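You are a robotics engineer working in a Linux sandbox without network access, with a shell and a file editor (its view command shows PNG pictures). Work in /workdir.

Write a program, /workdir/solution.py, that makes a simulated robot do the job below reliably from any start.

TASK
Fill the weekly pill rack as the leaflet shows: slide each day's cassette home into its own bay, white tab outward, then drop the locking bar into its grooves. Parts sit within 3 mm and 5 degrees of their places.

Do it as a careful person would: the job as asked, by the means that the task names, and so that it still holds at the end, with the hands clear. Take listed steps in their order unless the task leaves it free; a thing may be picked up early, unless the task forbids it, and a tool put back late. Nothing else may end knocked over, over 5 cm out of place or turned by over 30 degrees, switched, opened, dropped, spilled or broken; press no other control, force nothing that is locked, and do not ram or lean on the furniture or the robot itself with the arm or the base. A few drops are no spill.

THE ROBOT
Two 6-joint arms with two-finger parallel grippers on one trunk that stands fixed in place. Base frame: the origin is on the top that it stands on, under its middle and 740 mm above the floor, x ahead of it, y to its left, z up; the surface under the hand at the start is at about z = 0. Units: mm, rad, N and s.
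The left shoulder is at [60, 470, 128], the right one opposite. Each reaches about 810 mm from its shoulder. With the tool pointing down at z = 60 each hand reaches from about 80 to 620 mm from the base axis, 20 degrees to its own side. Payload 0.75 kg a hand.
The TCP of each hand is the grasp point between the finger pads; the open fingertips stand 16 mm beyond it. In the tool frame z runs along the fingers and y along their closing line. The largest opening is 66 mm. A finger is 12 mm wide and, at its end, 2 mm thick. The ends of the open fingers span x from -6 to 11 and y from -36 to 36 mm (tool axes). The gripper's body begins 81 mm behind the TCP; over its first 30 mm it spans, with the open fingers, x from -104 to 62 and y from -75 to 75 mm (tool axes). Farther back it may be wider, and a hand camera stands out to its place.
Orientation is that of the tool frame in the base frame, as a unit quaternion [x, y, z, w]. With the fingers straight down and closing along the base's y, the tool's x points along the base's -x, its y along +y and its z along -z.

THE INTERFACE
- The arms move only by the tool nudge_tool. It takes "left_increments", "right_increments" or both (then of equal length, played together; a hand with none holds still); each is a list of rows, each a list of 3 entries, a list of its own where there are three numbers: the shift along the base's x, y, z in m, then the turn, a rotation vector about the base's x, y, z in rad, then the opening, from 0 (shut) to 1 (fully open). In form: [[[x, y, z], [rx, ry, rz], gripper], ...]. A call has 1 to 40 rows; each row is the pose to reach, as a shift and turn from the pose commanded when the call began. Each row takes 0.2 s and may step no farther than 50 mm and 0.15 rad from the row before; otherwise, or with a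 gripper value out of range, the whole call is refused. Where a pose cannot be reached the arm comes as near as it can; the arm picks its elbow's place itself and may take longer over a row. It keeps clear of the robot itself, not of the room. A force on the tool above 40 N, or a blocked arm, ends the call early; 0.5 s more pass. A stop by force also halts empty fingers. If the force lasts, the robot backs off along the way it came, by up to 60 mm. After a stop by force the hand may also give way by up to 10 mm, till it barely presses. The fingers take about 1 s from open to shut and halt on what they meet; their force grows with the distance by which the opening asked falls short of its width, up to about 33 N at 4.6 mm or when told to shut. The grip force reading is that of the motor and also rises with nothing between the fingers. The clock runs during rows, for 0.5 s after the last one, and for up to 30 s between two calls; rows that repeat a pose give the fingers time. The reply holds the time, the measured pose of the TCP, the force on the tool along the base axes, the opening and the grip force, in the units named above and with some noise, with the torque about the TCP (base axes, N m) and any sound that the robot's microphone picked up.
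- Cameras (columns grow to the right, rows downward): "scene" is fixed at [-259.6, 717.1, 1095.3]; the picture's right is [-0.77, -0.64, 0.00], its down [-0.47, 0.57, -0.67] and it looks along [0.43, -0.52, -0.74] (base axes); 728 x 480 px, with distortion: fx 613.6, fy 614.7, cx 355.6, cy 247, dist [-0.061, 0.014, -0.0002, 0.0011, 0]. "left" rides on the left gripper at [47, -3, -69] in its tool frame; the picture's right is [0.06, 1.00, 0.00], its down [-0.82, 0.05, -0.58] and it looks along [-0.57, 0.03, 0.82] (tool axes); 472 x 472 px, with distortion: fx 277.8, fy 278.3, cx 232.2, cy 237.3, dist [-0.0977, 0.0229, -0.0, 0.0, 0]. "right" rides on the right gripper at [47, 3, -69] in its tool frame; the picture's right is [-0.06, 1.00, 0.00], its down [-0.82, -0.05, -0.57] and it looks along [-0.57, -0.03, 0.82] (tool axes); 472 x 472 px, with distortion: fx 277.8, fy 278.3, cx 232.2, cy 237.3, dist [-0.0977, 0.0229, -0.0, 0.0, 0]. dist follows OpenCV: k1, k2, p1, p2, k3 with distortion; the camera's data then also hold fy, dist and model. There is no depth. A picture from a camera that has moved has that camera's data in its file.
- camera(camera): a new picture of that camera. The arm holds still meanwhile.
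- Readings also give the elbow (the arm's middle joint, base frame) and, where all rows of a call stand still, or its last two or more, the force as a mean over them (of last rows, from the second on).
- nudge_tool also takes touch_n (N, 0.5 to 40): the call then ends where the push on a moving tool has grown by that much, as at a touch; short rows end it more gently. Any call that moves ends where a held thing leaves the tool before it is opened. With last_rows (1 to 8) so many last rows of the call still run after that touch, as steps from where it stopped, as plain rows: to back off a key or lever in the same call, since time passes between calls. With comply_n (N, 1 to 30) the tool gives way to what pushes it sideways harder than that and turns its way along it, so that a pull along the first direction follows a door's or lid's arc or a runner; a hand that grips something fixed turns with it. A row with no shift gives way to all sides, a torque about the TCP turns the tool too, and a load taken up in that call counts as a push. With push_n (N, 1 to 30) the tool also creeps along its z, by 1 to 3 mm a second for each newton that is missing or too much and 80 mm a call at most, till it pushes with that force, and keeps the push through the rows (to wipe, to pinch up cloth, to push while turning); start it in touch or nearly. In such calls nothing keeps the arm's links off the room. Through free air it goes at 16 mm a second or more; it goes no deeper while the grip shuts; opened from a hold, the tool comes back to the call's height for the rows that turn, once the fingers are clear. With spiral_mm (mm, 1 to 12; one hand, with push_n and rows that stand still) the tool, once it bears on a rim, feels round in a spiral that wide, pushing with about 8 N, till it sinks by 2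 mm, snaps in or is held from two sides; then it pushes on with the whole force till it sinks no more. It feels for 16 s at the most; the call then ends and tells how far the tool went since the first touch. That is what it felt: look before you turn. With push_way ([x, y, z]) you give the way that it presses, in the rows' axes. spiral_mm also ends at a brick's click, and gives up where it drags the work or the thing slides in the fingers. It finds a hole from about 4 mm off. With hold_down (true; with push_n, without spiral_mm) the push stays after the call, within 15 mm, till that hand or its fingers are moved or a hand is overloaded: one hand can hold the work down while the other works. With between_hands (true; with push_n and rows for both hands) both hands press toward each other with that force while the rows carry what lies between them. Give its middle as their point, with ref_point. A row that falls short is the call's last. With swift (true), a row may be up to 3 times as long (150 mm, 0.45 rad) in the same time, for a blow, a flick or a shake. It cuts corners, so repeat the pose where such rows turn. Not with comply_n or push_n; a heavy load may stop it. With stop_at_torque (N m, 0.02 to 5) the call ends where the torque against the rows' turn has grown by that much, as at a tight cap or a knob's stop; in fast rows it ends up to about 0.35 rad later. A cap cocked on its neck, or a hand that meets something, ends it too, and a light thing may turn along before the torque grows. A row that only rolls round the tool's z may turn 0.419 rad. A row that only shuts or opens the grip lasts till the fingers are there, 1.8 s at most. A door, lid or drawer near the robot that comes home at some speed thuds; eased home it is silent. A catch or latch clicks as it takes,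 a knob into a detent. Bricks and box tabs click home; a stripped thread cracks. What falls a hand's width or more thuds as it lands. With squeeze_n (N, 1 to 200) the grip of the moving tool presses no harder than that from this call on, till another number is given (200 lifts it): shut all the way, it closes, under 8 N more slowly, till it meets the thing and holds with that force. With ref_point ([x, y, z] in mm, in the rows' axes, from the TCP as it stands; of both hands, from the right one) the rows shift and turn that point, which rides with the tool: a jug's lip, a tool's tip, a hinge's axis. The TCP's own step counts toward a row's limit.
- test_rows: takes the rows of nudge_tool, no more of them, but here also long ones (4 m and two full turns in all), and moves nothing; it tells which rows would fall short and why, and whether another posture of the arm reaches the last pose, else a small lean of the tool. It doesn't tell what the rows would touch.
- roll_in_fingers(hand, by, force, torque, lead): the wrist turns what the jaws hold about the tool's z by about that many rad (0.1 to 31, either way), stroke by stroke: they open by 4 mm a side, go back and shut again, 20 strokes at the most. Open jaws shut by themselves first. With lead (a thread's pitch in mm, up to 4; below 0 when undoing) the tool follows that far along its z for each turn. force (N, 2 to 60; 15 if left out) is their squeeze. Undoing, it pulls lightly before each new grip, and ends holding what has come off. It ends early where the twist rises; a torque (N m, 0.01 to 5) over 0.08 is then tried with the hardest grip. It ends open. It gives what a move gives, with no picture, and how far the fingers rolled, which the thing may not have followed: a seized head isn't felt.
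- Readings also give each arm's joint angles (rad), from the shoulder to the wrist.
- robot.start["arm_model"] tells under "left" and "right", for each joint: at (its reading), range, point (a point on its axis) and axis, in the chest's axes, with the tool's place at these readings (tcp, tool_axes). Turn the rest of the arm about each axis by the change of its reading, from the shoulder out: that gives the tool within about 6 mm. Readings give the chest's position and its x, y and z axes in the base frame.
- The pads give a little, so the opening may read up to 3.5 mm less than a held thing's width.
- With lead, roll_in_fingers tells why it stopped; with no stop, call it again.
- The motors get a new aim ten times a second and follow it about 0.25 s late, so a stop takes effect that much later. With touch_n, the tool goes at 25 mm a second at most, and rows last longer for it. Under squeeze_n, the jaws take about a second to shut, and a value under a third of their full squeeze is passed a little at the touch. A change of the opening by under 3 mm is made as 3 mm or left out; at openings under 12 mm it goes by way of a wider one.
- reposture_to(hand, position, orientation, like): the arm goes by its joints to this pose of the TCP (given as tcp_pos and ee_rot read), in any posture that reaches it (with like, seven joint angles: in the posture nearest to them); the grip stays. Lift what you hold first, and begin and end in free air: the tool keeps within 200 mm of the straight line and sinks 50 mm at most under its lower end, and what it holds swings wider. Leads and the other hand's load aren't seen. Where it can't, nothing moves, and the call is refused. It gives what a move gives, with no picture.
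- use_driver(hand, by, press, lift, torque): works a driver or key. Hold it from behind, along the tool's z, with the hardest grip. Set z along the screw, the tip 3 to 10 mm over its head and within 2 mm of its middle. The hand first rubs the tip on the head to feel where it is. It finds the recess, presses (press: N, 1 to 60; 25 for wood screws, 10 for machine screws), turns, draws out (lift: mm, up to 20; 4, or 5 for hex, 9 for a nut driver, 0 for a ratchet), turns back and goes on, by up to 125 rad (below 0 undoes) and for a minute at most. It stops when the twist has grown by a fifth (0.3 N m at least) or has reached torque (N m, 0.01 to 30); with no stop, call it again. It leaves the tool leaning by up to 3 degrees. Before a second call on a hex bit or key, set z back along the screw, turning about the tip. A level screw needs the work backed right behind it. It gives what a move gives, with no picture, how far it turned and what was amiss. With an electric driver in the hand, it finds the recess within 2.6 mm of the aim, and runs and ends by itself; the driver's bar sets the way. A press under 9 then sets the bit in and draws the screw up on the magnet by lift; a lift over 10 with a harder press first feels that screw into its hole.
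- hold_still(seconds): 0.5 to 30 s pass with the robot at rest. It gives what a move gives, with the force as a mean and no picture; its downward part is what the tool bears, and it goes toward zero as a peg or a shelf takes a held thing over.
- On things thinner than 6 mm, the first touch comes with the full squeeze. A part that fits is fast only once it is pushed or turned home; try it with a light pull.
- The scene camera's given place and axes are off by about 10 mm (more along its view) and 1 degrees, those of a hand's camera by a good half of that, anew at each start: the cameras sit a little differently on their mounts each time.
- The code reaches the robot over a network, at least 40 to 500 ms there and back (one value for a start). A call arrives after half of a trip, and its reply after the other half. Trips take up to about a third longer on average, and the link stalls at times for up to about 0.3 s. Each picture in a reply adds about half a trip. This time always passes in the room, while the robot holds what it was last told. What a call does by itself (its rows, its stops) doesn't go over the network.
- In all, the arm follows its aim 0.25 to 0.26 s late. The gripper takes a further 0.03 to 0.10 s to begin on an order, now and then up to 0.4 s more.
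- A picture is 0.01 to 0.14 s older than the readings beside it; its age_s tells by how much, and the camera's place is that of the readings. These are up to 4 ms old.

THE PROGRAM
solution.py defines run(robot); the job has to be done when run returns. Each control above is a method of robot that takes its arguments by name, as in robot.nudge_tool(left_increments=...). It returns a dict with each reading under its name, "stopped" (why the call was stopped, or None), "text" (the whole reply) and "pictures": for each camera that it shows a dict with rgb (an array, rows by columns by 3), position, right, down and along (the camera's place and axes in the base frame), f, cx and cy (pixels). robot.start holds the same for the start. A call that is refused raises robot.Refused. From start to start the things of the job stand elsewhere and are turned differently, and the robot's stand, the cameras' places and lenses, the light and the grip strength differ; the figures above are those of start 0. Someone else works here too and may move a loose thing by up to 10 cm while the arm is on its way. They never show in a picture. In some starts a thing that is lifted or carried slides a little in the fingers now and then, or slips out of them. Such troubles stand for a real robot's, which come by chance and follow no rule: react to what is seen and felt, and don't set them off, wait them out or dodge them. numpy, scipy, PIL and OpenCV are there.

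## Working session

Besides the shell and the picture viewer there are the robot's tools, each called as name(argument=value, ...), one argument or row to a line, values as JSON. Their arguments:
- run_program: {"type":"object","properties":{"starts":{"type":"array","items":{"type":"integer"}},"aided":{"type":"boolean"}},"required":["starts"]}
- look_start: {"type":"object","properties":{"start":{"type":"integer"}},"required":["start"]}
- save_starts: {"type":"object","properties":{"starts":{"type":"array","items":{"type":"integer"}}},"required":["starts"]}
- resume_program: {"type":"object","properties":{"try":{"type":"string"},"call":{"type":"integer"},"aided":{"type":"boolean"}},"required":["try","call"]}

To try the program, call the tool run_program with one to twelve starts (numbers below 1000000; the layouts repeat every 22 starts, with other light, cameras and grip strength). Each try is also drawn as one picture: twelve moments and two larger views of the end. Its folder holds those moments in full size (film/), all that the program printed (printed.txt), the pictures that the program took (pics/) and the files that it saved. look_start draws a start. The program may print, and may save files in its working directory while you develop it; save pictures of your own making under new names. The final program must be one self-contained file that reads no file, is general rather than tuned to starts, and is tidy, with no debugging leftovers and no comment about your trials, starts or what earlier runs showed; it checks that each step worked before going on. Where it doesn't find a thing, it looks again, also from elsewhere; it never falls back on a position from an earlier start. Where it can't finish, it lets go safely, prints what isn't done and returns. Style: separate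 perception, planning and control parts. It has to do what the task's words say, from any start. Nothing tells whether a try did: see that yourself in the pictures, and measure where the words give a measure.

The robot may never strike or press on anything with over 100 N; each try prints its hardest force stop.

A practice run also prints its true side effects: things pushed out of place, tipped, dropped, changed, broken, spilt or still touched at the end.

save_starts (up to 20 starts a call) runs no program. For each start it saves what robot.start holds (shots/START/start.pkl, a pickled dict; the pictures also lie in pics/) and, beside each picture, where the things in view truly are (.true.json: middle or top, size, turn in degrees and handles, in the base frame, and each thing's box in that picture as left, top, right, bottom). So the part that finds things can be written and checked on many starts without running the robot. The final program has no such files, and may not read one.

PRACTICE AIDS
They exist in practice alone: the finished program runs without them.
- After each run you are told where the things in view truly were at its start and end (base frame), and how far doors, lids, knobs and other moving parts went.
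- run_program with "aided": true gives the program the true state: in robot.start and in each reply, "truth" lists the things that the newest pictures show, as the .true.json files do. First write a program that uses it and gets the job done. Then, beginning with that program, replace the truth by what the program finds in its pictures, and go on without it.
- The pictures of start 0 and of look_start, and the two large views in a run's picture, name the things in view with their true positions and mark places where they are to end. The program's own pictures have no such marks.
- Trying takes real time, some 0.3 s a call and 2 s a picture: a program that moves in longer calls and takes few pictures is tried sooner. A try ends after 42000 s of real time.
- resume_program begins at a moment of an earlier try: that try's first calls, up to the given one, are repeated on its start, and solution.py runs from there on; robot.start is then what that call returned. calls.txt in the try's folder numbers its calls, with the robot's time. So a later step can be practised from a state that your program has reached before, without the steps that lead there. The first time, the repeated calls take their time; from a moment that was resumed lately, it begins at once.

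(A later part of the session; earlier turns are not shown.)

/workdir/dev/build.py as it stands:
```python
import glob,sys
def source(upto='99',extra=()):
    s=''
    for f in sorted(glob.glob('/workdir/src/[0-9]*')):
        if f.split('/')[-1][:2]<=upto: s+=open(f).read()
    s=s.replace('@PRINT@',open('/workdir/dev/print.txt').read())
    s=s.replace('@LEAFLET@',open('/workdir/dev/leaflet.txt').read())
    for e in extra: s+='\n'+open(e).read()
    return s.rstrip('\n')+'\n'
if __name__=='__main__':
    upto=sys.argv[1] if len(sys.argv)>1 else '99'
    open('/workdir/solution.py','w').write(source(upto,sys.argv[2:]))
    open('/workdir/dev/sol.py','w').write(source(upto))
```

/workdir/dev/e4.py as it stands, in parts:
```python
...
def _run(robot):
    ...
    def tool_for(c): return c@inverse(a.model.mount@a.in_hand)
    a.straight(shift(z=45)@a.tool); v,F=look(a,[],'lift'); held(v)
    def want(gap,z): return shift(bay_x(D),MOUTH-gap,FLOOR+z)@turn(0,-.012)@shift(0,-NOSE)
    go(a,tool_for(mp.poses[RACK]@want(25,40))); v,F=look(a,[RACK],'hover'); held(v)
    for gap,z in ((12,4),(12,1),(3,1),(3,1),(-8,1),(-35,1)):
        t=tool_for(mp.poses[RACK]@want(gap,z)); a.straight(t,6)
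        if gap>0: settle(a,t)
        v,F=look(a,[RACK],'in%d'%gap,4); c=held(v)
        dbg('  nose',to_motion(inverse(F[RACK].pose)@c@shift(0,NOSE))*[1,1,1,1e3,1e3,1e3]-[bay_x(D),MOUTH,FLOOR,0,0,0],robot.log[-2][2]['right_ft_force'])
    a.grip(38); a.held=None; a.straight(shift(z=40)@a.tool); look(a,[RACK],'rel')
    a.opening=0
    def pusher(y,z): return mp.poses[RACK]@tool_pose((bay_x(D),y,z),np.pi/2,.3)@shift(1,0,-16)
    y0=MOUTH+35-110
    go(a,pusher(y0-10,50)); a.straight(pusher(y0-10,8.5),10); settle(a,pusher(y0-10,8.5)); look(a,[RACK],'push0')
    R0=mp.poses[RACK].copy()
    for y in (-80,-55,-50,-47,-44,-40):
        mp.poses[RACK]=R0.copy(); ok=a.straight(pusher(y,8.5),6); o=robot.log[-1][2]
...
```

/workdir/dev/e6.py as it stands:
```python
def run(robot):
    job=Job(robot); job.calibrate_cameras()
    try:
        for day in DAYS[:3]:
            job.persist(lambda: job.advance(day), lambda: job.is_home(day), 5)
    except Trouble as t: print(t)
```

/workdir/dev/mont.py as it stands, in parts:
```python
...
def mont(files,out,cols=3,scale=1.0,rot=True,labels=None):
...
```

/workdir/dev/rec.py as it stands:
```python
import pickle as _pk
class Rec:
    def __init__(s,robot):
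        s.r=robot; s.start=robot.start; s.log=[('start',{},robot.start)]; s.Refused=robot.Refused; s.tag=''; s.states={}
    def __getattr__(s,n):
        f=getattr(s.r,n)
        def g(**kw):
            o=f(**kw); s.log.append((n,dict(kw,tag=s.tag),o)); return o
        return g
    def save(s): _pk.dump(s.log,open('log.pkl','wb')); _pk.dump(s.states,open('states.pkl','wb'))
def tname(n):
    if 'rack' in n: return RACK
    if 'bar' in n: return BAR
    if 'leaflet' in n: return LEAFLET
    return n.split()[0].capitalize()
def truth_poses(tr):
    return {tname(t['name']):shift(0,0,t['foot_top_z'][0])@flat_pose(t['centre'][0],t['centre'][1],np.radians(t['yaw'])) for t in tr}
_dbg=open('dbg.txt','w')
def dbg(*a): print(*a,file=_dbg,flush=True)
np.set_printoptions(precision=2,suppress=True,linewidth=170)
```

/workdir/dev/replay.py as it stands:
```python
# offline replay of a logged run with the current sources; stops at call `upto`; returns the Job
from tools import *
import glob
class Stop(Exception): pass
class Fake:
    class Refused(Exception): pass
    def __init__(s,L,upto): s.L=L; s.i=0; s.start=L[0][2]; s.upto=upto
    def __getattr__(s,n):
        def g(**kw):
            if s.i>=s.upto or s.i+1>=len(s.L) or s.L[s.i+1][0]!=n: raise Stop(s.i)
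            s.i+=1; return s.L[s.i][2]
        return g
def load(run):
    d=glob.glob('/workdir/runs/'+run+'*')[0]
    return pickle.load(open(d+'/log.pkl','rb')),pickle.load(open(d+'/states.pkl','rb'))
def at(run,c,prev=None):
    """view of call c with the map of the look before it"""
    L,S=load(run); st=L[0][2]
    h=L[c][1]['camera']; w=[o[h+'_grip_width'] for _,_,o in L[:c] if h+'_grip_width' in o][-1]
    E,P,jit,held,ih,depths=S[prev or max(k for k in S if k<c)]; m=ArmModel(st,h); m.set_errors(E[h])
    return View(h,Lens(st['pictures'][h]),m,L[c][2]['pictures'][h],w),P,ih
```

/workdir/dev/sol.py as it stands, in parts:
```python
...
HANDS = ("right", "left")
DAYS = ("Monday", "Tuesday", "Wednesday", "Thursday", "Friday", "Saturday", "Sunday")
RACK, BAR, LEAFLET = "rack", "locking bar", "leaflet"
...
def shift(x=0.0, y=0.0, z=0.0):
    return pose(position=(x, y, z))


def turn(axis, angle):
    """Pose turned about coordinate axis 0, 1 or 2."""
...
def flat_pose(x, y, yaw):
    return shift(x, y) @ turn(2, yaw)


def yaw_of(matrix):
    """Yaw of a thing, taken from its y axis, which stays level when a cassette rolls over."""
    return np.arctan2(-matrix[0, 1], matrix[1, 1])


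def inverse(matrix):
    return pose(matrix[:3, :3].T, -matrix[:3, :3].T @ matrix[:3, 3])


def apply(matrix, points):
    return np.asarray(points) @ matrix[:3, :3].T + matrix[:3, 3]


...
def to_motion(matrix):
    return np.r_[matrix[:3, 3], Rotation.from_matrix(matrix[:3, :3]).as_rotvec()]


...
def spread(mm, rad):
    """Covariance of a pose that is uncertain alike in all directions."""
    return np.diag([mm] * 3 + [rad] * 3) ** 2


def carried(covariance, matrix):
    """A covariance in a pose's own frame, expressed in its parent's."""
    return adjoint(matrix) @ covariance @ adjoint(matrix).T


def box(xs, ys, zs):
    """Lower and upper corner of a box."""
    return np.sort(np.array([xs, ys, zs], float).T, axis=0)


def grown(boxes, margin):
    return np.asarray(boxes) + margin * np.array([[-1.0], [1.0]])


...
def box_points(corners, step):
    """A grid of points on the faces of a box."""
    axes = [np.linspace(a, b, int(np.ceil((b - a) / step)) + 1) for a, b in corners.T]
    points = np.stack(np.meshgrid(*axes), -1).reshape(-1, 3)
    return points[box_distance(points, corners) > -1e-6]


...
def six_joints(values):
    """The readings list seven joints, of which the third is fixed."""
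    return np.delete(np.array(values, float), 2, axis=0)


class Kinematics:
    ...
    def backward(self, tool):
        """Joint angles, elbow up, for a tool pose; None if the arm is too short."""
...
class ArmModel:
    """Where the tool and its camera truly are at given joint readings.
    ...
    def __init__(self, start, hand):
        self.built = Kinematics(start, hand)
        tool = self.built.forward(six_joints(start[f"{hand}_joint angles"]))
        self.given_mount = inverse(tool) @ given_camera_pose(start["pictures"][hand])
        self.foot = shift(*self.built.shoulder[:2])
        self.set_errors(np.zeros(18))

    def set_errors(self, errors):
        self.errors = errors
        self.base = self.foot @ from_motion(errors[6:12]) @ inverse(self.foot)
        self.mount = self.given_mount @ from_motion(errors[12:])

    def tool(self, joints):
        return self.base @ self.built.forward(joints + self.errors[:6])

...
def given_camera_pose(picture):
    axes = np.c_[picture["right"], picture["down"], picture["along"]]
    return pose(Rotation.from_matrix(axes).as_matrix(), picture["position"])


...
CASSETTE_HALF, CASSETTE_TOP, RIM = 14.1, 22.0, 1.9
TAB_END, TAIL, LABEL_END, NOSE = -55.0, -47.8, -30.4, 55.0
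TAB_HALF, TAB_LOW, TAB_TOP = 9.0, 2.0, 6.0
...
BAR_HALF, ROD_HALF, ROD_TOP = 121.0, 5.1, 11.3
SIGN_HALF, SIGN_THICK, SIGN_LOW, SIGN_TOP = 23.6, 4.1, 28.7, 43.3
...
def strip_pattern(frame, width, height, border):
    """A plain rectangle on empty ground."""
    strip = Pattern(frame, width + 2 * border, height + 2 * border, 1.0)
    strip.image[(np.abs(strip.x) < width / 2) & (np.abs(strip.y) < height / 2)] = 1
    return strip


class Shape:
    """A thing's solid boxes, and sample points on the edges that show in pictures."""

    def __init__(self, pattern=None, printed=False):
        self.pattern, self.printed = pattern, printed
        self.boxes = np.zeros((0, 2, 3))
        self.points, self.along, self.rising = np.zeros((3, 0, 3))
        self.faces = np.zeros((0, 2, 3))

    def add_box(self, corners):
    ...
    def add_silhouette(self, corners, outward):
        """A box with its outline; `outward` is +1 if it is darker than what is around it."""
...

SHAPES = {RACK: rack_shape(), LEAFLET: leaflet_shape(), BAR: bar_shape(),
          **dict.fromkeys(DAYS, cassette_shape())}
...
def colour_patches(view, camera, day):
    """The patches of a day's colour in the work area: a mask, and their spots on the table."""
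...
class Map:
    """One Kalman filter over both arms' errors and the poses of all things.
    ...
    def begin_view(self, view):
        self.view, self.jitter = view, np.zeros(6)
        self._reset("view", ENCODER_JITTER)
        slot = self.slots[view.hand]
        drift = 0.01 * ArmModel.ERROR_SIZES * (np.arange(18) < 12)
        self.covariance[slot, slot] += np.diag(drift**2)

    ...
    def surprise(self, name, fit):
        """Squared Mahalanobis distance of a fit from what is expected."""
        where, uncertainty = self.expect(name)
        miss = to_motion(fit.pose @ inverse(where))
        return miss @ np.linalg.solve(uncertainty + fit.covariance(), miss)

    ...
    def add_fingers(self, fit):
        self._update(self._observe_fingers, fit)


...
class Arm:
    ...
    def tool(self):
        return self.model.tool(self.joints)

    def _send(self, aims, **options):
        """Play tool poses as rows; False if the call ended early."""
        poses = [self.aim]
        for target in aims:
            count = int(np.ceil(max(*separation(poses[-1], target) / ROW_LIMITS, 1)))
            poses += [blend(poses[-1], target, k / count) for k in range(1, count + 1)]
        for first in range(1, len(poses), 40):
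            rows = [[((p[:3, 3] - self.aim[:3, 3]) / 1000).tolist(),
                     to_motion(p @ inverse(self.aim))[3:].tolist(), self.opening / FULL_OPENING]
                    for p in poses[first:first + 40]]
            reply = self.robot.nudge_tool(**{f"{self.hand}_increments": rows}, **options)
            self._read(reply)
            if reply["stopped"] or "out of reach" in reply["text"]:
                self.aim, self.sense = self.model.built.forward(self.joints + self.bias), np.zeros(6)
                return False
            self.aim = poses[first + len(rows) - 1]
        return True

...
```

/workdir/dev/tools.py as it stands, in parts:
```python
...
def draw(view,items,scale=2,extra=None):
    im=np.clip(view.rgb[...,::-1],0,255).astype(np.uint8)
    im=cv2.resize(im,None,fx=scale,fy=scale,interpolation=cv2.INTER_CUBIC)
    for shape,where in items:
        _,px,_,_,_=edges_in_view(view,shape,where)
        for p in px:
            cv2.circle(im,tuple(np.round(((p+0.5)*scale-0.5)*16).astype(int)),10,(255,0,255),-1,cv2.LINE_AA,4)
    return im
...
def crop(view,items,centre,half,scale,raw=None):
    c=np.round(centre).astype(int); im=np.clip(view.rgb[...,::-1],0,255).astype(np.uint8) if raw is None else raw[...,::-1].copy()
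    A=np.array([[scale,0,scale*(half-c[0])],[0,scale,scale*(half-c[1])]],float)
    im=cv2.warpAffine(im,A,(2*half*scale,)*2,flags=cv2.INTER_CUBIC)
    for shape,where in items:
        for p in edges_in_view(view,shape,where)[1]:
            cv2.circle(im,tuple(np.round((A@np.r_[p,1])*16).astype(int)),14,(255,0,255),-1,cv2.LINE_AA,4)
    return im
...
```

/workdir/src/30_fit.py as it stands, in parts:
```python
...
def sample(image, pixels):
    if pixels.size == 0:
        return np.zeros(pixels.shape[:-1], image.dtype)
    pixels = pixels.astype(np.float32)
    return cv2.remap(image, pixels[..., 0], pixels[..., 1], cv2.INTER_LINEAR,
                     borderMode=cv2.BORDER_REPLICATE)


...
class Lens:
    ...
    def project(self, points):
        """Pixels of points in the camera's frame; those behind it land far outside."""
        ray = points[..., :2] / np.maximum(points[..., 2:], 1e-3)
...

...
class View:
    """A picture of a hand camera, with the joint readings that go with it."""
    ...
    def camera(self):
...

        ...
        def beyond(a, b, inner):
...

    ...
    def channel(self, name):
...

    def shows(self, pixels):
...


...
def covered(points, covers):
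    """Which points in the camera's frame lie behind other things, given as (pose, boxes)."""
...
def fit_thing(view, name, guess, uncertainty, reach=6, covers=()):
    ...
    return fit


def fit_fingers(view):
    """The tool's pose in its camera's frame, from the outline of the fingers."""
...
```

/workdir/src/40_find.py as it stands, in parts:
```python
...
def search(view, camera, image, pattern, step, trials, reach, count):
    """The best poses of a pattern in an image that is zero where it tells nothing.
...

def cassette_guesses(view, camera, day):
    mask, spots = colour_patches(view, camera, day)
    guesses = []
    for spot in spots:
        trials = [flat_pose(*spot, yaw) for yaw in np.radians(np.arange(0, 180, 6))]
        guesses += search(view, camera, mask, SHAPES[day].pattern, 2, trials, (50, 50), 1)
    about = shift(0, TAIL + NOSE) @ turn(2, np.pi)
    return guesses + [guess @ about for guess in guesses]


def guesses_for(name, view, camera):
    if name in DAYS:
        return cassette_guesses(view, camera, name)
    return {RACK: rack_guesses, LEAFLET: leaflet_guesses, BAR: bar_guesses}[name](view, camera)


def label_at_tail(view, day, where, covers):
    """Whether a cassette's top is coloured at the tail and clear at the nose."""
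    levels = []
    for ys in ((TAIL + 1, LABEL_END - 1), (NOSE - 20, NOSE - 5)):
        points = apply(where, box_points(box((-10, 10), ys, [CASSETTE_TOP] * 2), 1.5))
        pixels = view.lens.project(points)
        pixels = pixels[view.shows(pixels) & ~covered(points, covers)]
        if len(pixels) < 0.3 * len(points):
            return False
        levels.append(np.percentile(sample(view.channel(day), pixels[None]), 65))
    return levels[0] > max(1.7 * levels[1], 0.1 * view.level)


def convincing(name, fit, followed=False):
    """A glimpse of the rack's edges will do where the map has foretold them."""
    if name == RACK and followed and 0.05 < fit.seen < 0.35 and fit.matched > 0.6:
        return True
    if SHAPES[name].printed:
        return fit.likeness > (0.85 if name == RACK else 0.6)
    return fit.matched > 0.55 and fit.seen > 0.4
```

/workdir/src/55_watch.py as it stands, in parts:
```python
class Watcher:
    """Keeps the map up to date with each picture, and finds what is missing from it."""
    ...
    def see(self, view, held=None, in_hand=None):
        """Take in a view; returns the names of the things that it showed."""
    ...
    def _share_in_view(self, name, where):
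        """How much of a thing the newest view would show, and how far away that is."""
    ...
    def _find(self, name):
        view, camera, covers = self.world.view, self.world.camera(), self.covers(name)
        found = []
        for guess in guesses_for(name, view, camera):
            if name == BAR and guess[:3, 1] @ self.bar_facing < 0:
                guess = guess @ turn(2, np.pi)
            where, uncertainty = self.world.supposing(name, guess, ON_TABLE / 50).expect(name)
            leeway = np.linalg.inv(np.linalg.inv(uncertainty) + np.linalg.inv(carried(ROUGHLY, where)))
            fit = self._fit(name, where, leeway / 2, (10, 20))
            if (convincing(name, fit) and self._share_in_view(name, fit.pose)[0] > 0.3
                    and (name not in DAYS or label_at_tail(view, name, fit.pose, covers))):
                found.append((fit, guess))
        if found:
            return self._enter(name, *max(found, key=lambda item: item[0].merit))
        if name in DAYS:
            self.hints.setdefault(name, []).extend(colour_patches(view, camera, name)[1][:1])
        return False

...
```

View /workdir/v/a.png

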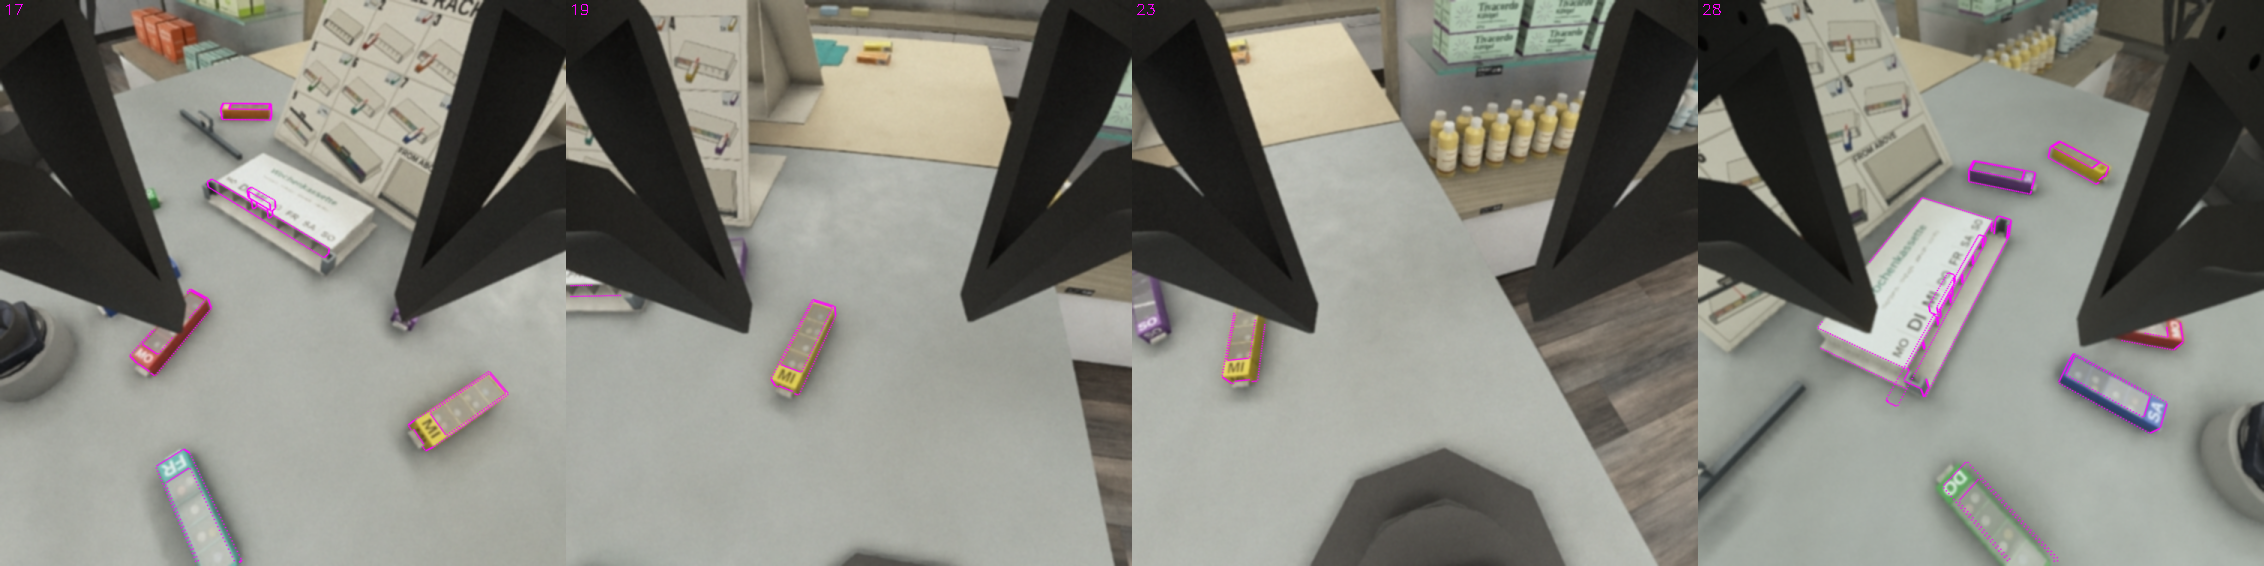

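```bash
cd /workdir/dev && cat > bench.py <<'E'
# feed recorded views (until first pick) to a fresh watcher, compare with truth
from replay import *
from multiprocessing import Pool
LAY=pickle.load(open('/workdir/dev/lay.pkl','rb'))
def one(d):
    L=pickle.load(open(d+'/log.pkl','rb')); st=L[0][2]; n=int(d.split('start')[1]); T=truth_poses(LAY[n%22])
    M={h:ArmModel(st,h) for h in HANDS}; lens={h:Lens(st['pictures'][h]) for h in HANDS}; W=Map(M); wa=Watcher(W)
    w={h:66 for h in HANDS}; out=[]; nf=0; t0=time.time()
    for i,(nm,kw,o) in enumerate(L):
        for h in HANDS: w[h]=o.get(h+'_grip_width',w[h])
        if kw.get('tag','').startswith(('pick','shift')): break
        if nm!='camera' or kw['camera']=='scene': continue
        h=kw['camera']; v=View(h,lens[h],M[h],o['pictures'][h],w[h]); nf+=1
        if nf<=6:
            W.begin_view(v); f=fit_fingers(v)
            if f.matched>.7: W.add_fingers(f)
            continue
        exp=[]
        seen=wa.see(v); s=''
        for k in T:
            e=np.linalg.norm((W.poses[k]-T[k])[:2,3]) if k in W.poses else None
            a=abs(np.degrees(np.sin(yaw_of(W.poses[k])-yaw_of(T[k])) if k==BAR else 2*np.sin((yaw_of(W.poses[k])-yaw_of(T[k]))/2))) if k in W.poses else 0
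            sh,_,dist=wa._share_in_view(k,inverse(W.camera())@(W.poses[k] if e is not None and e<50 else T[k]))
            if k in seen and (e>50 or a>12): s+=' BAD:%s(%d,%d)'%(k[:3],e,a)
            if k not in seen and sh>.75 and dist<520: s+=' miss:%s(%.1f,%d)'%(k[:3],sh,dist)
        if s: out.append('#%d%s'%(i,s))
    err={k[:3]:int(np.linalg.norm((W.poses[k]-T[k])[:2,3])) if k in W.poses else None for k in T}
    return '%s %.1fs/view max %s %s | %s'%(d.split('/')[-1],(time.time()-t0)/nf,max(e for e in err.values() if e is not None),[k for k,e in err.items() if e is None],' '.join(out))
if __name__=='__main__':
    ds=[d for d in sorted(glob.glob('/workdir/runs/*')) if sys.argv[1]<=d.split('/')[-1][:3]<=sys.argv[2] and glob.glob(d+'/states.pkl')]
    with Pool(2) as p:
        for r in p.imap(one,ds): print(r,flush=True)
E
cd .. && python - <<'E'
p='src/40_find.py'; s=open(p).read()
old=s[s.index("def label_at_tail"):s.index("def convincing")]
new='''def values_at(view, image, where, corners, covers):
    """Picture values over a flat patch of a thing; none unless a fair part of it shows."""
    points = apply(where, box_points(box(*corners), 1.5))
    pixels = view.lens.project(points)
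    pixels = pixels[view.shows(pixels) & ~covered(points, covers)]
    return sample(image, pixels[None])[0] if len(pixels) > 0.3 * len(points) else np.zeros(0)


def label_at_tail(view, day, where, covers):
    """Whether a cassette's top is coloured at the tail and clear beyond."""
    label, window = (values_at(view, view.channel(day), where, ((-10, 10), ys, [CASSETTE_TOP] * 2),
                               covers)
                     for ys in ((TAIL + 1, LABEL_END - 1), (LABEL_END + 4, NOSE - 5)))
    return bool(label.size and window.size) and np.percentile(label, 65) > max(
        1.7 * np.percentile(window, 65), 0.1 * view.level)


def dark_on_table(view, where, covers):
    """Whether a bar's rod and sign are dark all along, with the lighter table on both sides."""
    covers = covers + [(where, grown(SHAPES[BAR].boxes, -0.2))]
    rod, sign, *sides = (values_at(view, view.grey, where, ((-x, x), (y, y), (z, z)), covers)
                         for x, y, z in ((115, 0, ROD_TOP), (20, 0, SIGN_TOP),
                                         (115, -22, 0), (115, 22, 0)))
    if not all(values.size for values in (rod, sign, *sides)):
        return False
    table = min(np.percentile(side, 30) for side in sides)
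    return np.percentile(rod, 90) < 0.85 * table and np.median(sign) < 0.9 * table


def looks_like(view, name, where, covers):
    if name == BAR:
        return dark_on_table(view, where, covers)
    return name not in DAYS or label_at_tail(view, name, where, covers)


'''
s=s.replace(old,new)
open(p,'w').write(s)
p='src/55_watch.py'; s=open(p).read()
s=s.replace("and (name not in DAYS or label_at_tail(view, name, fit.pose, covers))):","and looks_like(view, name, fit.pose, covers)):")
open(p,'w').write(s)
E
python dev/build.py 80 dev/rec.py dev/e6.py dev/hook.py; cd dev; OMP_NUM_THREADS=1 python bench.py 006 011
```

```text
008_start1 0.8s/view max 16 [] | 
009_start1 0.8s/view max 15 [] | 
010_start0 0.8s/view max 2 ['loc'] | #15 miss:Sun(1.0,362)
011_start0 1.2s/view max 20 [] | #15 miss:Sun(1.0,356) #17 miss:rac(1.0,510) #28 miss:Thu(0.8,331)
```

```bash
cd /workdir/dev && cat > t8.py <<'E'
# usage: t8 run call name : details of the finder at a survey call
from replay import *
run,c,name=sys.argv[1],int(sys.argv[2]),sys.argv[3]
name={'rac':RACK,'loc':BAR,'lea':LEAFLET}.get(name) or [d for d in DAYS if d.startswith(name)][0]
d=glob.glob('/workdir/runs/'+run+'*')[0]; L=pickle.load(open(d+'/log.pkl','rb')); st=L[0][2]
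T=truth_poses(pickle.load(open('lay.pkl','rb'))[int(d.split('start')[1])%22])
M={h:ArmModel(st,h) for h in HANDS}; lens={h:Lens(st['pictures'][h]) for h in HANDS}; W=Map(M); wa=Watcher(W); w={h:66 for h in HANDS}; nf=0; items=[]
ft=sol.fit_thing
def spy(view,n,g,U,reach,covers):
    f=ft(view,n,g,U,reach,covers)
    if n==name:
        e=lambda p:(to_motion(inverse(T[n])@W.camera()@p)*[1,1,1,1e3,1e3,1e3]).round()
        print('reach %d'%reach,e(g),e(f.pose),'%.2f %.2f %.2f'%(f.seen,f.matched,f.likeness),looks_like(view,n,f.pose,covers),'sur %.0f'%W.surprise(n,f) if n in W.poses else ''); items.append((SHAPES[n],f.pose))
    return f
for i,(nm,kw,o) in enumerate(L[:c+1]):
    for h in HANDS: w[h]=o.get(h+'_grip_width',w[h])
    if nm!='camera': continue
    h=kw['camera']; v=View(h,lens[h],M[h],o['pictures'][h],w[h]); nf+=1
    if nf<=6:
        W.begin_view(v); f=fit_fingers(v)
        if f.matched>.7: W.add_fingers(f)
        continue
    if i==c: sol.fit_thing=spy
    seen=wa.see(v)
print(seen)
mont([draw(v,items[:2])],'/workdir/v/a.png',1,.6,labels=[''])
E
python t8.py 011 15 Sun; python t8.py 011 17 rac; python t8.py 011 28 Thu
```

```text
reach 10 [  33.  -47.    0.    0.    0. 1501.] [  42.  -37.    0.   -2.  -26. 1568.] 1.00 0.21 0.00 False 
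reach 20 [  33.  -47.    0.    0.    0. 1501.] [  42.  -37.    0.   -2.  -25. 1568.] 1.00 0.20 0.00 False 
reach 10 [   25.   -46.     0.    -0.     0. -1641.] [   35.   -36.     0.    24.    -4. -1570.] 1.00 0.17 0.00 True 
reach 20 [   25.   -46.     0.    -0.     0. -1641.] [   35.   -36.     1.    24.    -4. -1566.] 1.00 0.16 0.00 True 
{'leaflet'}
reach 10 [   14.  -136.     0.    -0.    -0. -3072.] [    8.  -133.    -5.    37.    21. -3131.] 0.90 0.26 0.40 True 
reach 20 [   14.  -136.     0.    -0.    -0. -3072.] [    8.  -133.    -4.    40.    21. -3132.] 0.90 0.28 0.39 True 
reach 10 [  43. -135.    0.   -0.    0. 3124.] [   33.  -132.    -5.    47.    12. -3126.] 0.94 0.10 0.39 True 
reach 20 [  43. -135.    0.   -0.    0. 3124.] [   20.  -133.    -4.    69.    14. -3137.] 0.93 0.17 0.40 True 
reach 10 [   72.  -132.     0.    -0.    -0. -3072.] [   63.  -130.    -7.    50.    21. -3112.] 0.99 0.12 0.34 True 
reach 20 [   72.  -132.     0.    -0.    -0. -3072.] [   50.  -135.    -1.    15.    28. -3103.] 0.95 0.09 0.34 True 
{'leaflet', 'Monday', 'Friday', 'Tuesday', 'Wednesday'}
reach 12 [-9.  6. -0.  0. -0. -2.] [-13.  -4.   0. -17. -31.  10.] 0.93 0.30 0.00 False sur 1
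reach 28 [-9.  6. -0.  0. -0. -2.] [-13.  -4.   0. -17. -31.   9.] 0.93 0.31 0.00 False sur 1
reach 10 [  46.  -44.   -0.    0.   -0. 1553.] [  54.  -38.    0.   -3.  -20. 1574.] 0.71 0.21 0.00 False sur 253
reach 20 [  46.  -44.   -0.    0.   -0. 1553.] [  54.  -38.    0.   -3.  -20. 1572.] 0.71 0.21 0.00 False sur 253
reach 10 [   38.   -44.    -0.     0.     0. -1588.] [   47.   -50.    -0.     8.   -10. -1571.] 0.75 0.16 0.00 True sur 202
reach 20 [   38.   -44.    -0.     0.     0. -1588.] [   47.   -37.    -1.    22.    -3. -1548.] 0.64 0.21 0.00 True sur 226
{'Sunday', 'rack', 'Saturday'}
```

```bash
cd /workdir/dev && cat > t9.py <<'E'
from replay import *
ims=[]
for c,day in ((15,'Sunday'),(28,'Thursday')):
    v,P,ih=at('011',c,28)
    where=inverse(v.camera)@P[day]; px=v.lens.project(apply(where,[[0,0,11]]))[0]
    mask,_=colour_patches(v,v.camera,day)
    ch=v.channel(day)
    ims+=[crop(v,[],px,80,3),crop(v,[],px,80,3,raw=np.dstack([mask*255]*3).astype(np.uint8)),crop(v,[],px,80,3,raw=np.dstack([np.clip(ch*4+60,0,255)]*3).astype(np.uint8))]
    hsv=cv2.cvtColor(v.rgb/v.white,cv2.COLOR_RGB2HSV); print(v.level,v.white)
mont(ims,'/workdir/v/a.png',3,.7)
E
python t9.py
```

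```text
180.82356 [1.   1.01 0.96]
161.3239 [0.99 1.02 0.97]
```

View /workdir/v/a.png

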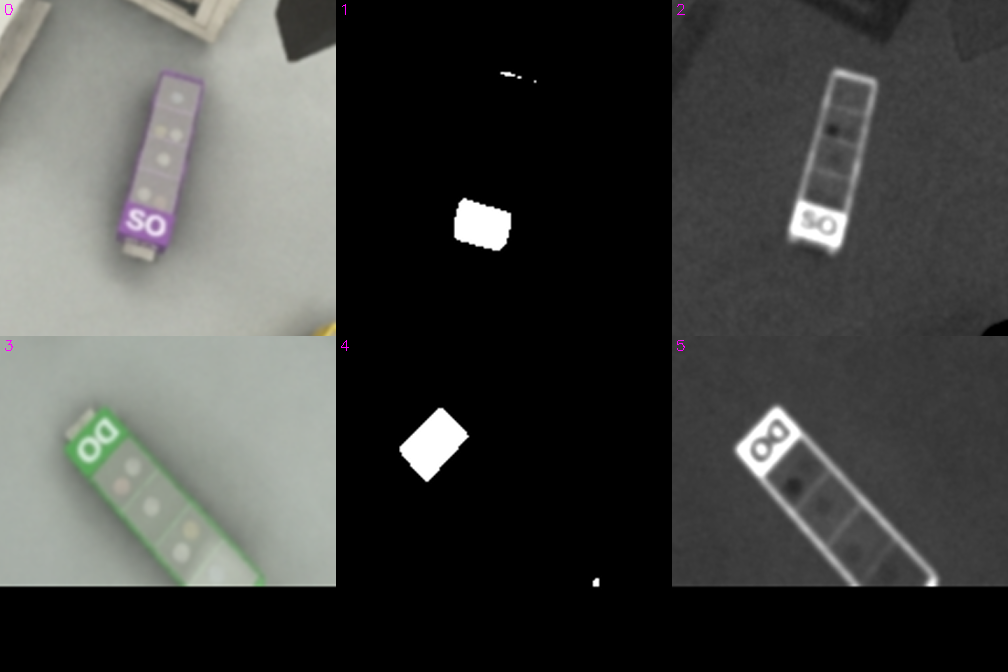

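```bash
cd /workdir && python - <<'E'
p='src/40_find.py'; s=open(p).read()
old=s[s.index("def cassette_guesses"):s.index("def guesses_for")]
new='''def cassette_guesses(view, camera, day):
    """From the side a cassette shows as a patch, from above as a label with a thin rim."""
    mask, spots = colour_patches(view, camera, day)
    tint = np.clip(view.channel(day) / view.level, 0, 0.3)
    about, guesses = shift(0, TAIL + NOSE) @ turn(2, np.pi), []
    for spot in spots:
        trials = [flat_pose(*spot, yaw) for yaw in np.radians(np.arange(0, 360, 6))]
        for guess in search(view, camera, mask, SHAPES[day].pattern, 2, trials[:30], (50, 50), 1):
            guesses += [guess, guess @ about]
        guesses += search(view, camera, tint, CASSETTE_LID, 2, trials, (60, 60), 1)
    return guesses


'''
s=s.replace(old,new)
open(p,'w').write(s)
p='src/20_models.in'; s=open(p).read()
s=s.replace('''class Shape:
''','''def lid_pattern():
    """The coloured parts of a cassette's top."""
    middle = (TAIL + NOSE) / 2
    lid = strip_pattern(shift(0, middle, CASSETTE_TOP), 2 * CASSETTE_HALF, NOSE - TAIL, 6)
    along = lid.y + middle
    lid.image[(np.abs(lid.x) < CASSETTE_HALF - RIM) & (along > LABEL_END) & (along < NOSE - RIM)] = 0
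    return lid


class Shape:
''')
s=s.replace("SHAPES = {RACK","CASSETTE_LID = lid_pattern()\nSHAPES = {RACK")
open(p,'w').write(s)
E
python dev/build.py 80 dev/rec.py dev/e6.py dev/hook.py; cd dev; OMP_NUM_THREADS=1 python bench.py 006 011
```

```text
008_start1 0.9s/view max 16 [] | 
009_start1 0.9s/view max 15 [] | 
010_start0 0.8s/view max 2 ['loc'] | 
011_start0 1.2s/view max 16 [] | #17 miss:rac(1.0,511)
```

run_program(
  starts=[0],
  aided=true,
)

```text
start 0: the program ran to its end; ended at 251 s after 125 calls; force stops 0; side effects: none; picture: runs/012_start0/film.png
truly, at the start (base frame, mm): weekly pill rack middle [395.0, 11.0, 16.0], turned -79.0 degrees; monday pill cassette middle [152.0, -77.0, 11.0], turned -69.0 degrees; tuesday pill cassette middle [524.0, 323.0, 11.0], turned -130.0 degrees; wednesday pill cassette middle [337.0, -342.0, 11.0], turned -101.0 degrees; thursday pill cassette middle [197.0, 175.0, 11.0], turned 79.0 degrees; friday pill cassette middle [86.0, -248.0, 11.0], turned 175.0 degrees; saturday pill cassette middle [148.0, 14.0, 11.0], turned -88.0 degrees; sunday pill cassette middle [423.0, -221.0, 11.0], turned -74.0 degrees; locking bar middle [420.0, 305.0, 22.0], turned -90.0 degrees; leaflet middle [614.0, 0.0, 133.0], turned -90.0 degrees
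truly, at the end (base frame, mm): weekly pill rack middle [385.0, 5.0, 16.0], turned -74.0 degrees; monday pill cassette middle [365.0, 100.0, 17.0], turned -74.0 degrees; tuesday pill cassette middle [374.0, 69.0, 17.0], turned -74.0 degrees; wednesday pill cassette middle [383.0, 38.0, 17.0], turned -74.0 degrees; thursday pill cassette middle [197.0, 175.0, 11.0], turned 79.0 degrees; friday pill cassette middle [86.0, -248.0, 11.0], turned 175.0 degrees; saturday pill cassette middle [148.0, 14.0, 11.0], turned -88.0 degrees; sunday pill cassette middle [423.0, -221.0, 11.0], turned -74.0 degrees; locking bar middle [420.0, 305.0, 22.0], turned -90.0 degrees; leaflet middle [614.0, 0.0, 133.0], turned -90.0 degrees
```

```bash
cd /workdir && grep -v recover runs/012*/dbg.txt | tail -n +8
```

```text
  look#30 l loc,Thu,lea,rac,Tue
> pick Monday left  call 30
  look#32 l loc,rac,Sat,Mon
> slide_in left Monday call 36
  look#38 l rac slid [  0.3   1.3  -1.   12.7   5.  -24. ] nose [  0.  -10.2  35.7  -2.4  -1.8 148.8]
  look#42 l rac slid [ 0.  -0.   0.2  2.3  0.4 -0. ] nose [ -1.8  -6.3   2.4 -16.9  -1.  168.6]
  look#44 l rac slid [-0.   0.2  0.8 25.3 -2.   4.6] nose [ -0.2   7.    2.3   5.   -5.6 140.2]
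  look#49 l rac,Tue
  depth Monday -69.2 rack [399.7   7.3] -79.5
> push_home Monday call 49
  look#60 r rac
  depth Monday 8.4 rack [396.3   6.4] -78.3
> pick Tuesday left  call 60
  look#63 l Tue
> slide_in left Tuesday call 70
  look#72 l rac slid [ 0.   0.5 -1.1 13.6  2.7 -7.7] nose [   4.1  -10.5   38.6   16.3   -1.3 -180.2]
  look#76 l rac slid [-0.  -0.   0.3  4.   2.   0.4] nose [   2.4   -6.7    1.8  -14.     7.2 -169.2]
  look#78 l rac slid [ 0.   0.3  0.9 31.2  0.7  0.5] nose [   0.     6.     2.     7.2   -2.6 -141. ]
  look#83 l rac
  depth Tuesday -68.4 rack [397.4   7. ] -78.6
> push_home Tuesday call 83
  look#94 r rac,lea
  depth Tuesday 7.9 rack [389.6   6. ] -75.4
> pick Wednesday right  call 94
  look#96 r Wed
> slide_in right Wednesday call 102
  look#104 r rac slid [-0.1 -0.1 -1.  16.8 -0.9  6.3] nose [ -0.6 -14.8  21.4 -11.   -8.1 168.6]
  look#109 r rac slid [-0.   0.   0.2  5.   0.7 -0.4] nose [ -2.2  -5.7   0.9 -15.3  -1.7 169.7]
  look#111 r rac slid [ 0.   0.3  0.8 28.8 -1.6  0.5] nose [  0.1   4.1   1.8   5.1   0.  140.1]
  look#116 r rac
  depth Wednesday -71.0 rack [390.    5.5] -75.1
> push_home Wednesday call 116
  look#125 r rac,lea
  depth Wednesday 8.2 rack [387.    3.8] -73.8
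```

View /workdir/runs/012_start0/film.png

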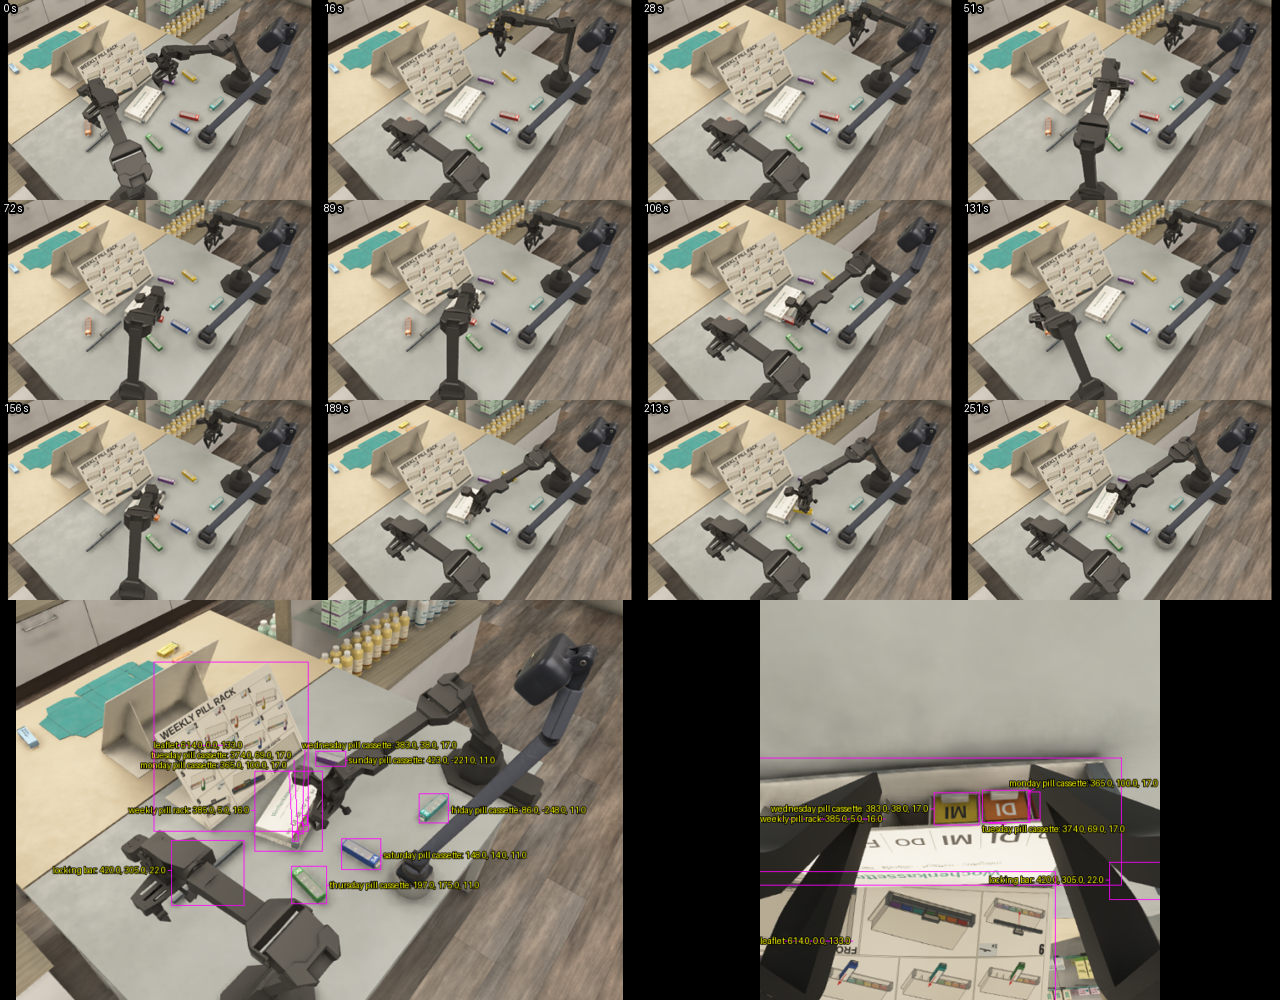

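```bash
cd /workdir/dev && cat > t10.py <<'E'
from replay import *
L,S=load(sys.argv[1]); a,b=int(sys.argv[2]),int(sys.argv[3]); st=L[0][2]
for c in range(a,b+1):
    n,kw,o=L[c]
    if n=='camera':
        T=truth_poses(o['truth']) if 'truth' in o else {}
        print(c,'cam',{k[:3]:(to_motion(inverse(T[RACK])@T[k])*[1,1,1,0,0,57.3])[[0,1,2,5]].round(1).tolist() for k in T if k!=RACK and RACK in T and np.linalg.norm((T[k]-T[RACK])[:2,3])<150}, T[RACK][:2,3] if RACK in T else ''); continue
    h='left' if 'left_increments' in kw else 'right'
    E,P,jit,held,ih,depths=S[max(k for k in S if k<c)]; m=ArmModel(st,h); m.set_errors(E[h])
    t=inverse(P[RACK])@m.tool(six_joints(o[h+'_joint angles']))
    print(c,h[0],len(kw.get(h+'_increments',[])),'tip',apply(t,[[-1,0,16],[9,0,16]]).round(1).tolist(),'w',o[h+'_grip_width'],'F',o[h+'_ft_force'],o['stopped'],o['text'][o['text'].find('sound'):][:60] if 'sound' in o['text'] else '')
E
python t10.py 012 72 94; python - <<'E'
import pickle
L=pickle.load(open('/workdir/runs/012_start0/log.pkl','rb'))
print([t for t in L[125][2]['truth'] if 'wed' in t['name'] or 'rack' in t['name']])
print(L[92][2]['text'])
E
```

```text
72 cam {'Mon': [-96.4, 8.2, 6.0, 0.0], 'Tue': [-69.5, -105.9, 44.0, -11.0]} [395.   8.]
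73 l 5 tip [[-74.1, -123.5, 18.3], [-75.7, -133.4, 18.6]] w 27.1 F [-0.7, -1.2, 2.4] None 
74 l 4 tip [[-74.9, -118.8, 13.7], [-76.4, -128.6, 14.1]] w 27.1 F [-3.9, 7.1, 0.9] None 
75 l 4 tip [[-73.5, -117.6, 13.2], [-75.1, -127.5, 13.5]] w 27.1 F [-2.8, 3.9, 0.0] None 
76 cam {'Mon': [-96.4, 8.2, 6.0, 0.0], 'Tue': [-70.9, -102.5, 6.0, -10.0]} [395.   8.]
77 l 10 tip [[-74.9, -105.1, 11.9], [-76.3, -115.0, 12.4]] w 27.1 F [-4.6, 7.4, 0.0] None 
78 cam {'Mon': [-96.3, 7.5, 6.0, 0.0], 'Tue': [-70.5, -90.2, 6.0, -7.0]} [395.   9.]
79 l 12 tip [[-64.3, -84.1, 11.5], [-64.3, -94.1, 12.1]] w 27.1 F [-5.1, 7.9, 1.9] None 
80 l 3 tip [[-63.5, -83.8, 11.5], [-63.5, -93.8, 12.1]] w 38.0 F [0.4, -1.7, -0.1] None 
81 l 6 tip [[-65.2, -83.5, 48.5], [-65.3, -93.5, 49.1]] w 38.0 F [0.2, -0.7, -4.7] None 
82 l 3 tip [[-65.0, -83.5, 48.5], [-65.1, -93.4, 49.1]] w 65.9 F [-0.1, -1.0, 0.6] None 
83 cam {'Mon': [-96.3, 7.5, 6.0, 0.0], 'Tue': [-63.2, -68.2, 6.0, 0.0]} [395.   9.]
84 l 18 tip [[-473.8, -11.8, 178.4], [-475.8, -21.6, 178.2]] w 65.9 F [5.4, -0.6, 1.7] None 
85 r 22 tip [[-66.2, -136.7, 40.8], [-66.1, -146.3, 37.8]] w 65.9 F [-2.3, -10.6, -0.3] None 
86 r 3 tip [[-65.7, -135.3, 40.2], [-65.6, -144.8, 37.1]] w 0.0 F [-1.5, -6.0, 0.2] None 
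87 r 5 tip [[-63.2, -132.2, 10.6], [-63.1, -141.7, 7.5]] w 0.0 F [0.4, 2.2, 3.8] None 
88 r 4 tip [[-61.4, -131.0, 7.1], [-61.4, -140.5, 4.1]] w 0.0 F [-4.6, -10.5, -0.2] None 
89 r 4 tip [[-61.4, -131.0, 7.1], [-61.4, -140.5, 4.1]] w 0.0 F [-3.4, -10.1, -0.3] None 
90 r 4 tip [[-62.8, -130.0, 10.3], [-62.9, -139.5, 7.4]] w 0.0 F [-3.4, -11.1, 0.9] None 
91 r 13 tip [[-62.9, -47.8, 8.9], [-62.9, -57.4, 5.9]] w 0.0 F [-6.6, -13.7, 0.7] None 
92 r 8 tip [[-62.7, -90.5, 37.6], [-62.7, -100.1, 34.7]] w 0.0 F [4.8, 13.5, -1.0] None 
93 r 3 tip [[-62.2, -90.8, 37.5], [-62.1, -100.3, 34.6]] w 65.5 F [4.7, 10.4, -1.0] None 
94 cam {'Mon': [-96.2, 8.2, 6.0, 0.0], 'Tue': [-64.1, 7.9, 6.0, 0.0]} [387.   8.]
[{'name': 'weekly pill rack', 'centre': [385.0, 5.0, 16.0], 'size': [249.0, 132.0, 32.0], 'yaw': -74.0, 'tilt': 0, 'foot_top_z': [0.0, 32.0]}, {'name': 'wednesday pill cassette', 'centre': [383.0, 38.0, 17.0], 'size': [28.0, 110.0, 22.0], 'yaw': -74.0, 'tilt': 0, 'foot_top_z': [6.0, 28.0]}]
t: 188.8
left_tcp_pos: [288.3, 472.9, 196.1]
left_ee_rot: [0.0, 1.0, 0.003, 0.002]
left_ft_force: [4.8, -1.0, 2.8]
left_mean force: [5.52, -0.92, 2.06]
left_wrist_torque: [0.03, -0.06, 0.07]
left_grip_width: 65.9
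left_gripper_force: 0.0
left_joint angles: [-0.009, -0.429, 0.0, 2.1, -0.005, 1.468, -0.01]
left_elbow: [-11.1, 469.0, 426.0]
right_tcp_pos: [289.6, 45.5, 52.8]
right_ee_rot: [-0.123, 0.984, 0.01, 0.128]
right_ft_force: [4.8, 13.5, -1.0]
right_mean force: [5.57, 12.68, -1.39]
right_wrist_torque: [0.03, -0.06, 0.16]
right_grip_width: 0.0
right_gripper_force: 26.0
right_joint angles: [1.229, 0.726, 0.0, 1.068, -0.232, 1.22, 1.044]
right_elbow: [141.9, -240.0, 313.0]
right joints allow a turn about the tool's z of: [1.92, -4.014]
chest position: [-0.1, 0.0, 127.8]
chest axes: [[1.0, 0.0, 0.0], [0.0, 1.0, 0.0], [0.0, 0.0, 1.0]]
```

```bash
cd /workdir/dev && cat > t11.py <<'E'
from replay import *
tab=Shape(); tab.add_silhouette(box((-TAB_HALF, TAB_HALF), (TAB_END, TAIL), (TAB_LOW, TAB_TOP)),1)
c_=[]
for run in ('008','009','010','012'):
  L,S=load(run)
  for c in S:
    v,P,ih=None,S[c][1],None
    if L[c][0]!='camera': continue
    h=L[c][1]['camera']; m=ArmModel(L[0][2],h); m.set_errors(S[c][0][h])
    cam=m.camera(m.built.backward(given_camera_pose(L[c][2]['pictures'][h])@inverse(m.given_mount)))
    for d in DAYS:
        if d in P:
            eye=(inverse(P[d]@shift(0,-51,4))@cam)[:3,3]; r=np.linalg.norm(eye)
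            if r<330 and eye[1]<20 and eye[2]/r<.7: c_.append((r*(eye[2]/r)**2,run,c,d))
ims=[]; used=set()
for _,run,c,d in sorted(c_):
    if (run,d) in used: continue
    v,P,ih=at(run,c,c); w=inverse(v.camera)@P[d]; px=v.lens.project(apply(w,[[0,-51,6]]))
    if not v.shows(px+[[0,0],[12,0],[-12,0],[0,12],[0,-12]]).all(): continue
    f=fit_thing(v,d,w,carried(spread(1.5,.01),w),6)
    if f.matched<.6: continue
    used.add((run,d)); ims.append(crop(v,[],px[0],26,6)); ims.append(crop(v,[(tab,f.pose)],px[0],26,6))
    if len(ims)>=12: break
mont(ims,'/workdir/v/a.png',4,1)
E
python t11.py; grep -c click ../runs/012*/calls.txt
```

```text
0Traceback (most recent call last):
  File "/workdir/dev/t11.py", line 24, in <module>
    mont(ims,'/workdir/v/a.png',4,1)
    ~~~~^^^^^^^^^^^^^^^^^^^^^^^^^^^^
  File "/workdir/dev/mont.py", line 10, in mont
    H=max(i.shape[0] for i in ims);W=max(i.shape[1] for i in ims)
ValueError: max() iterable argument is empty
```

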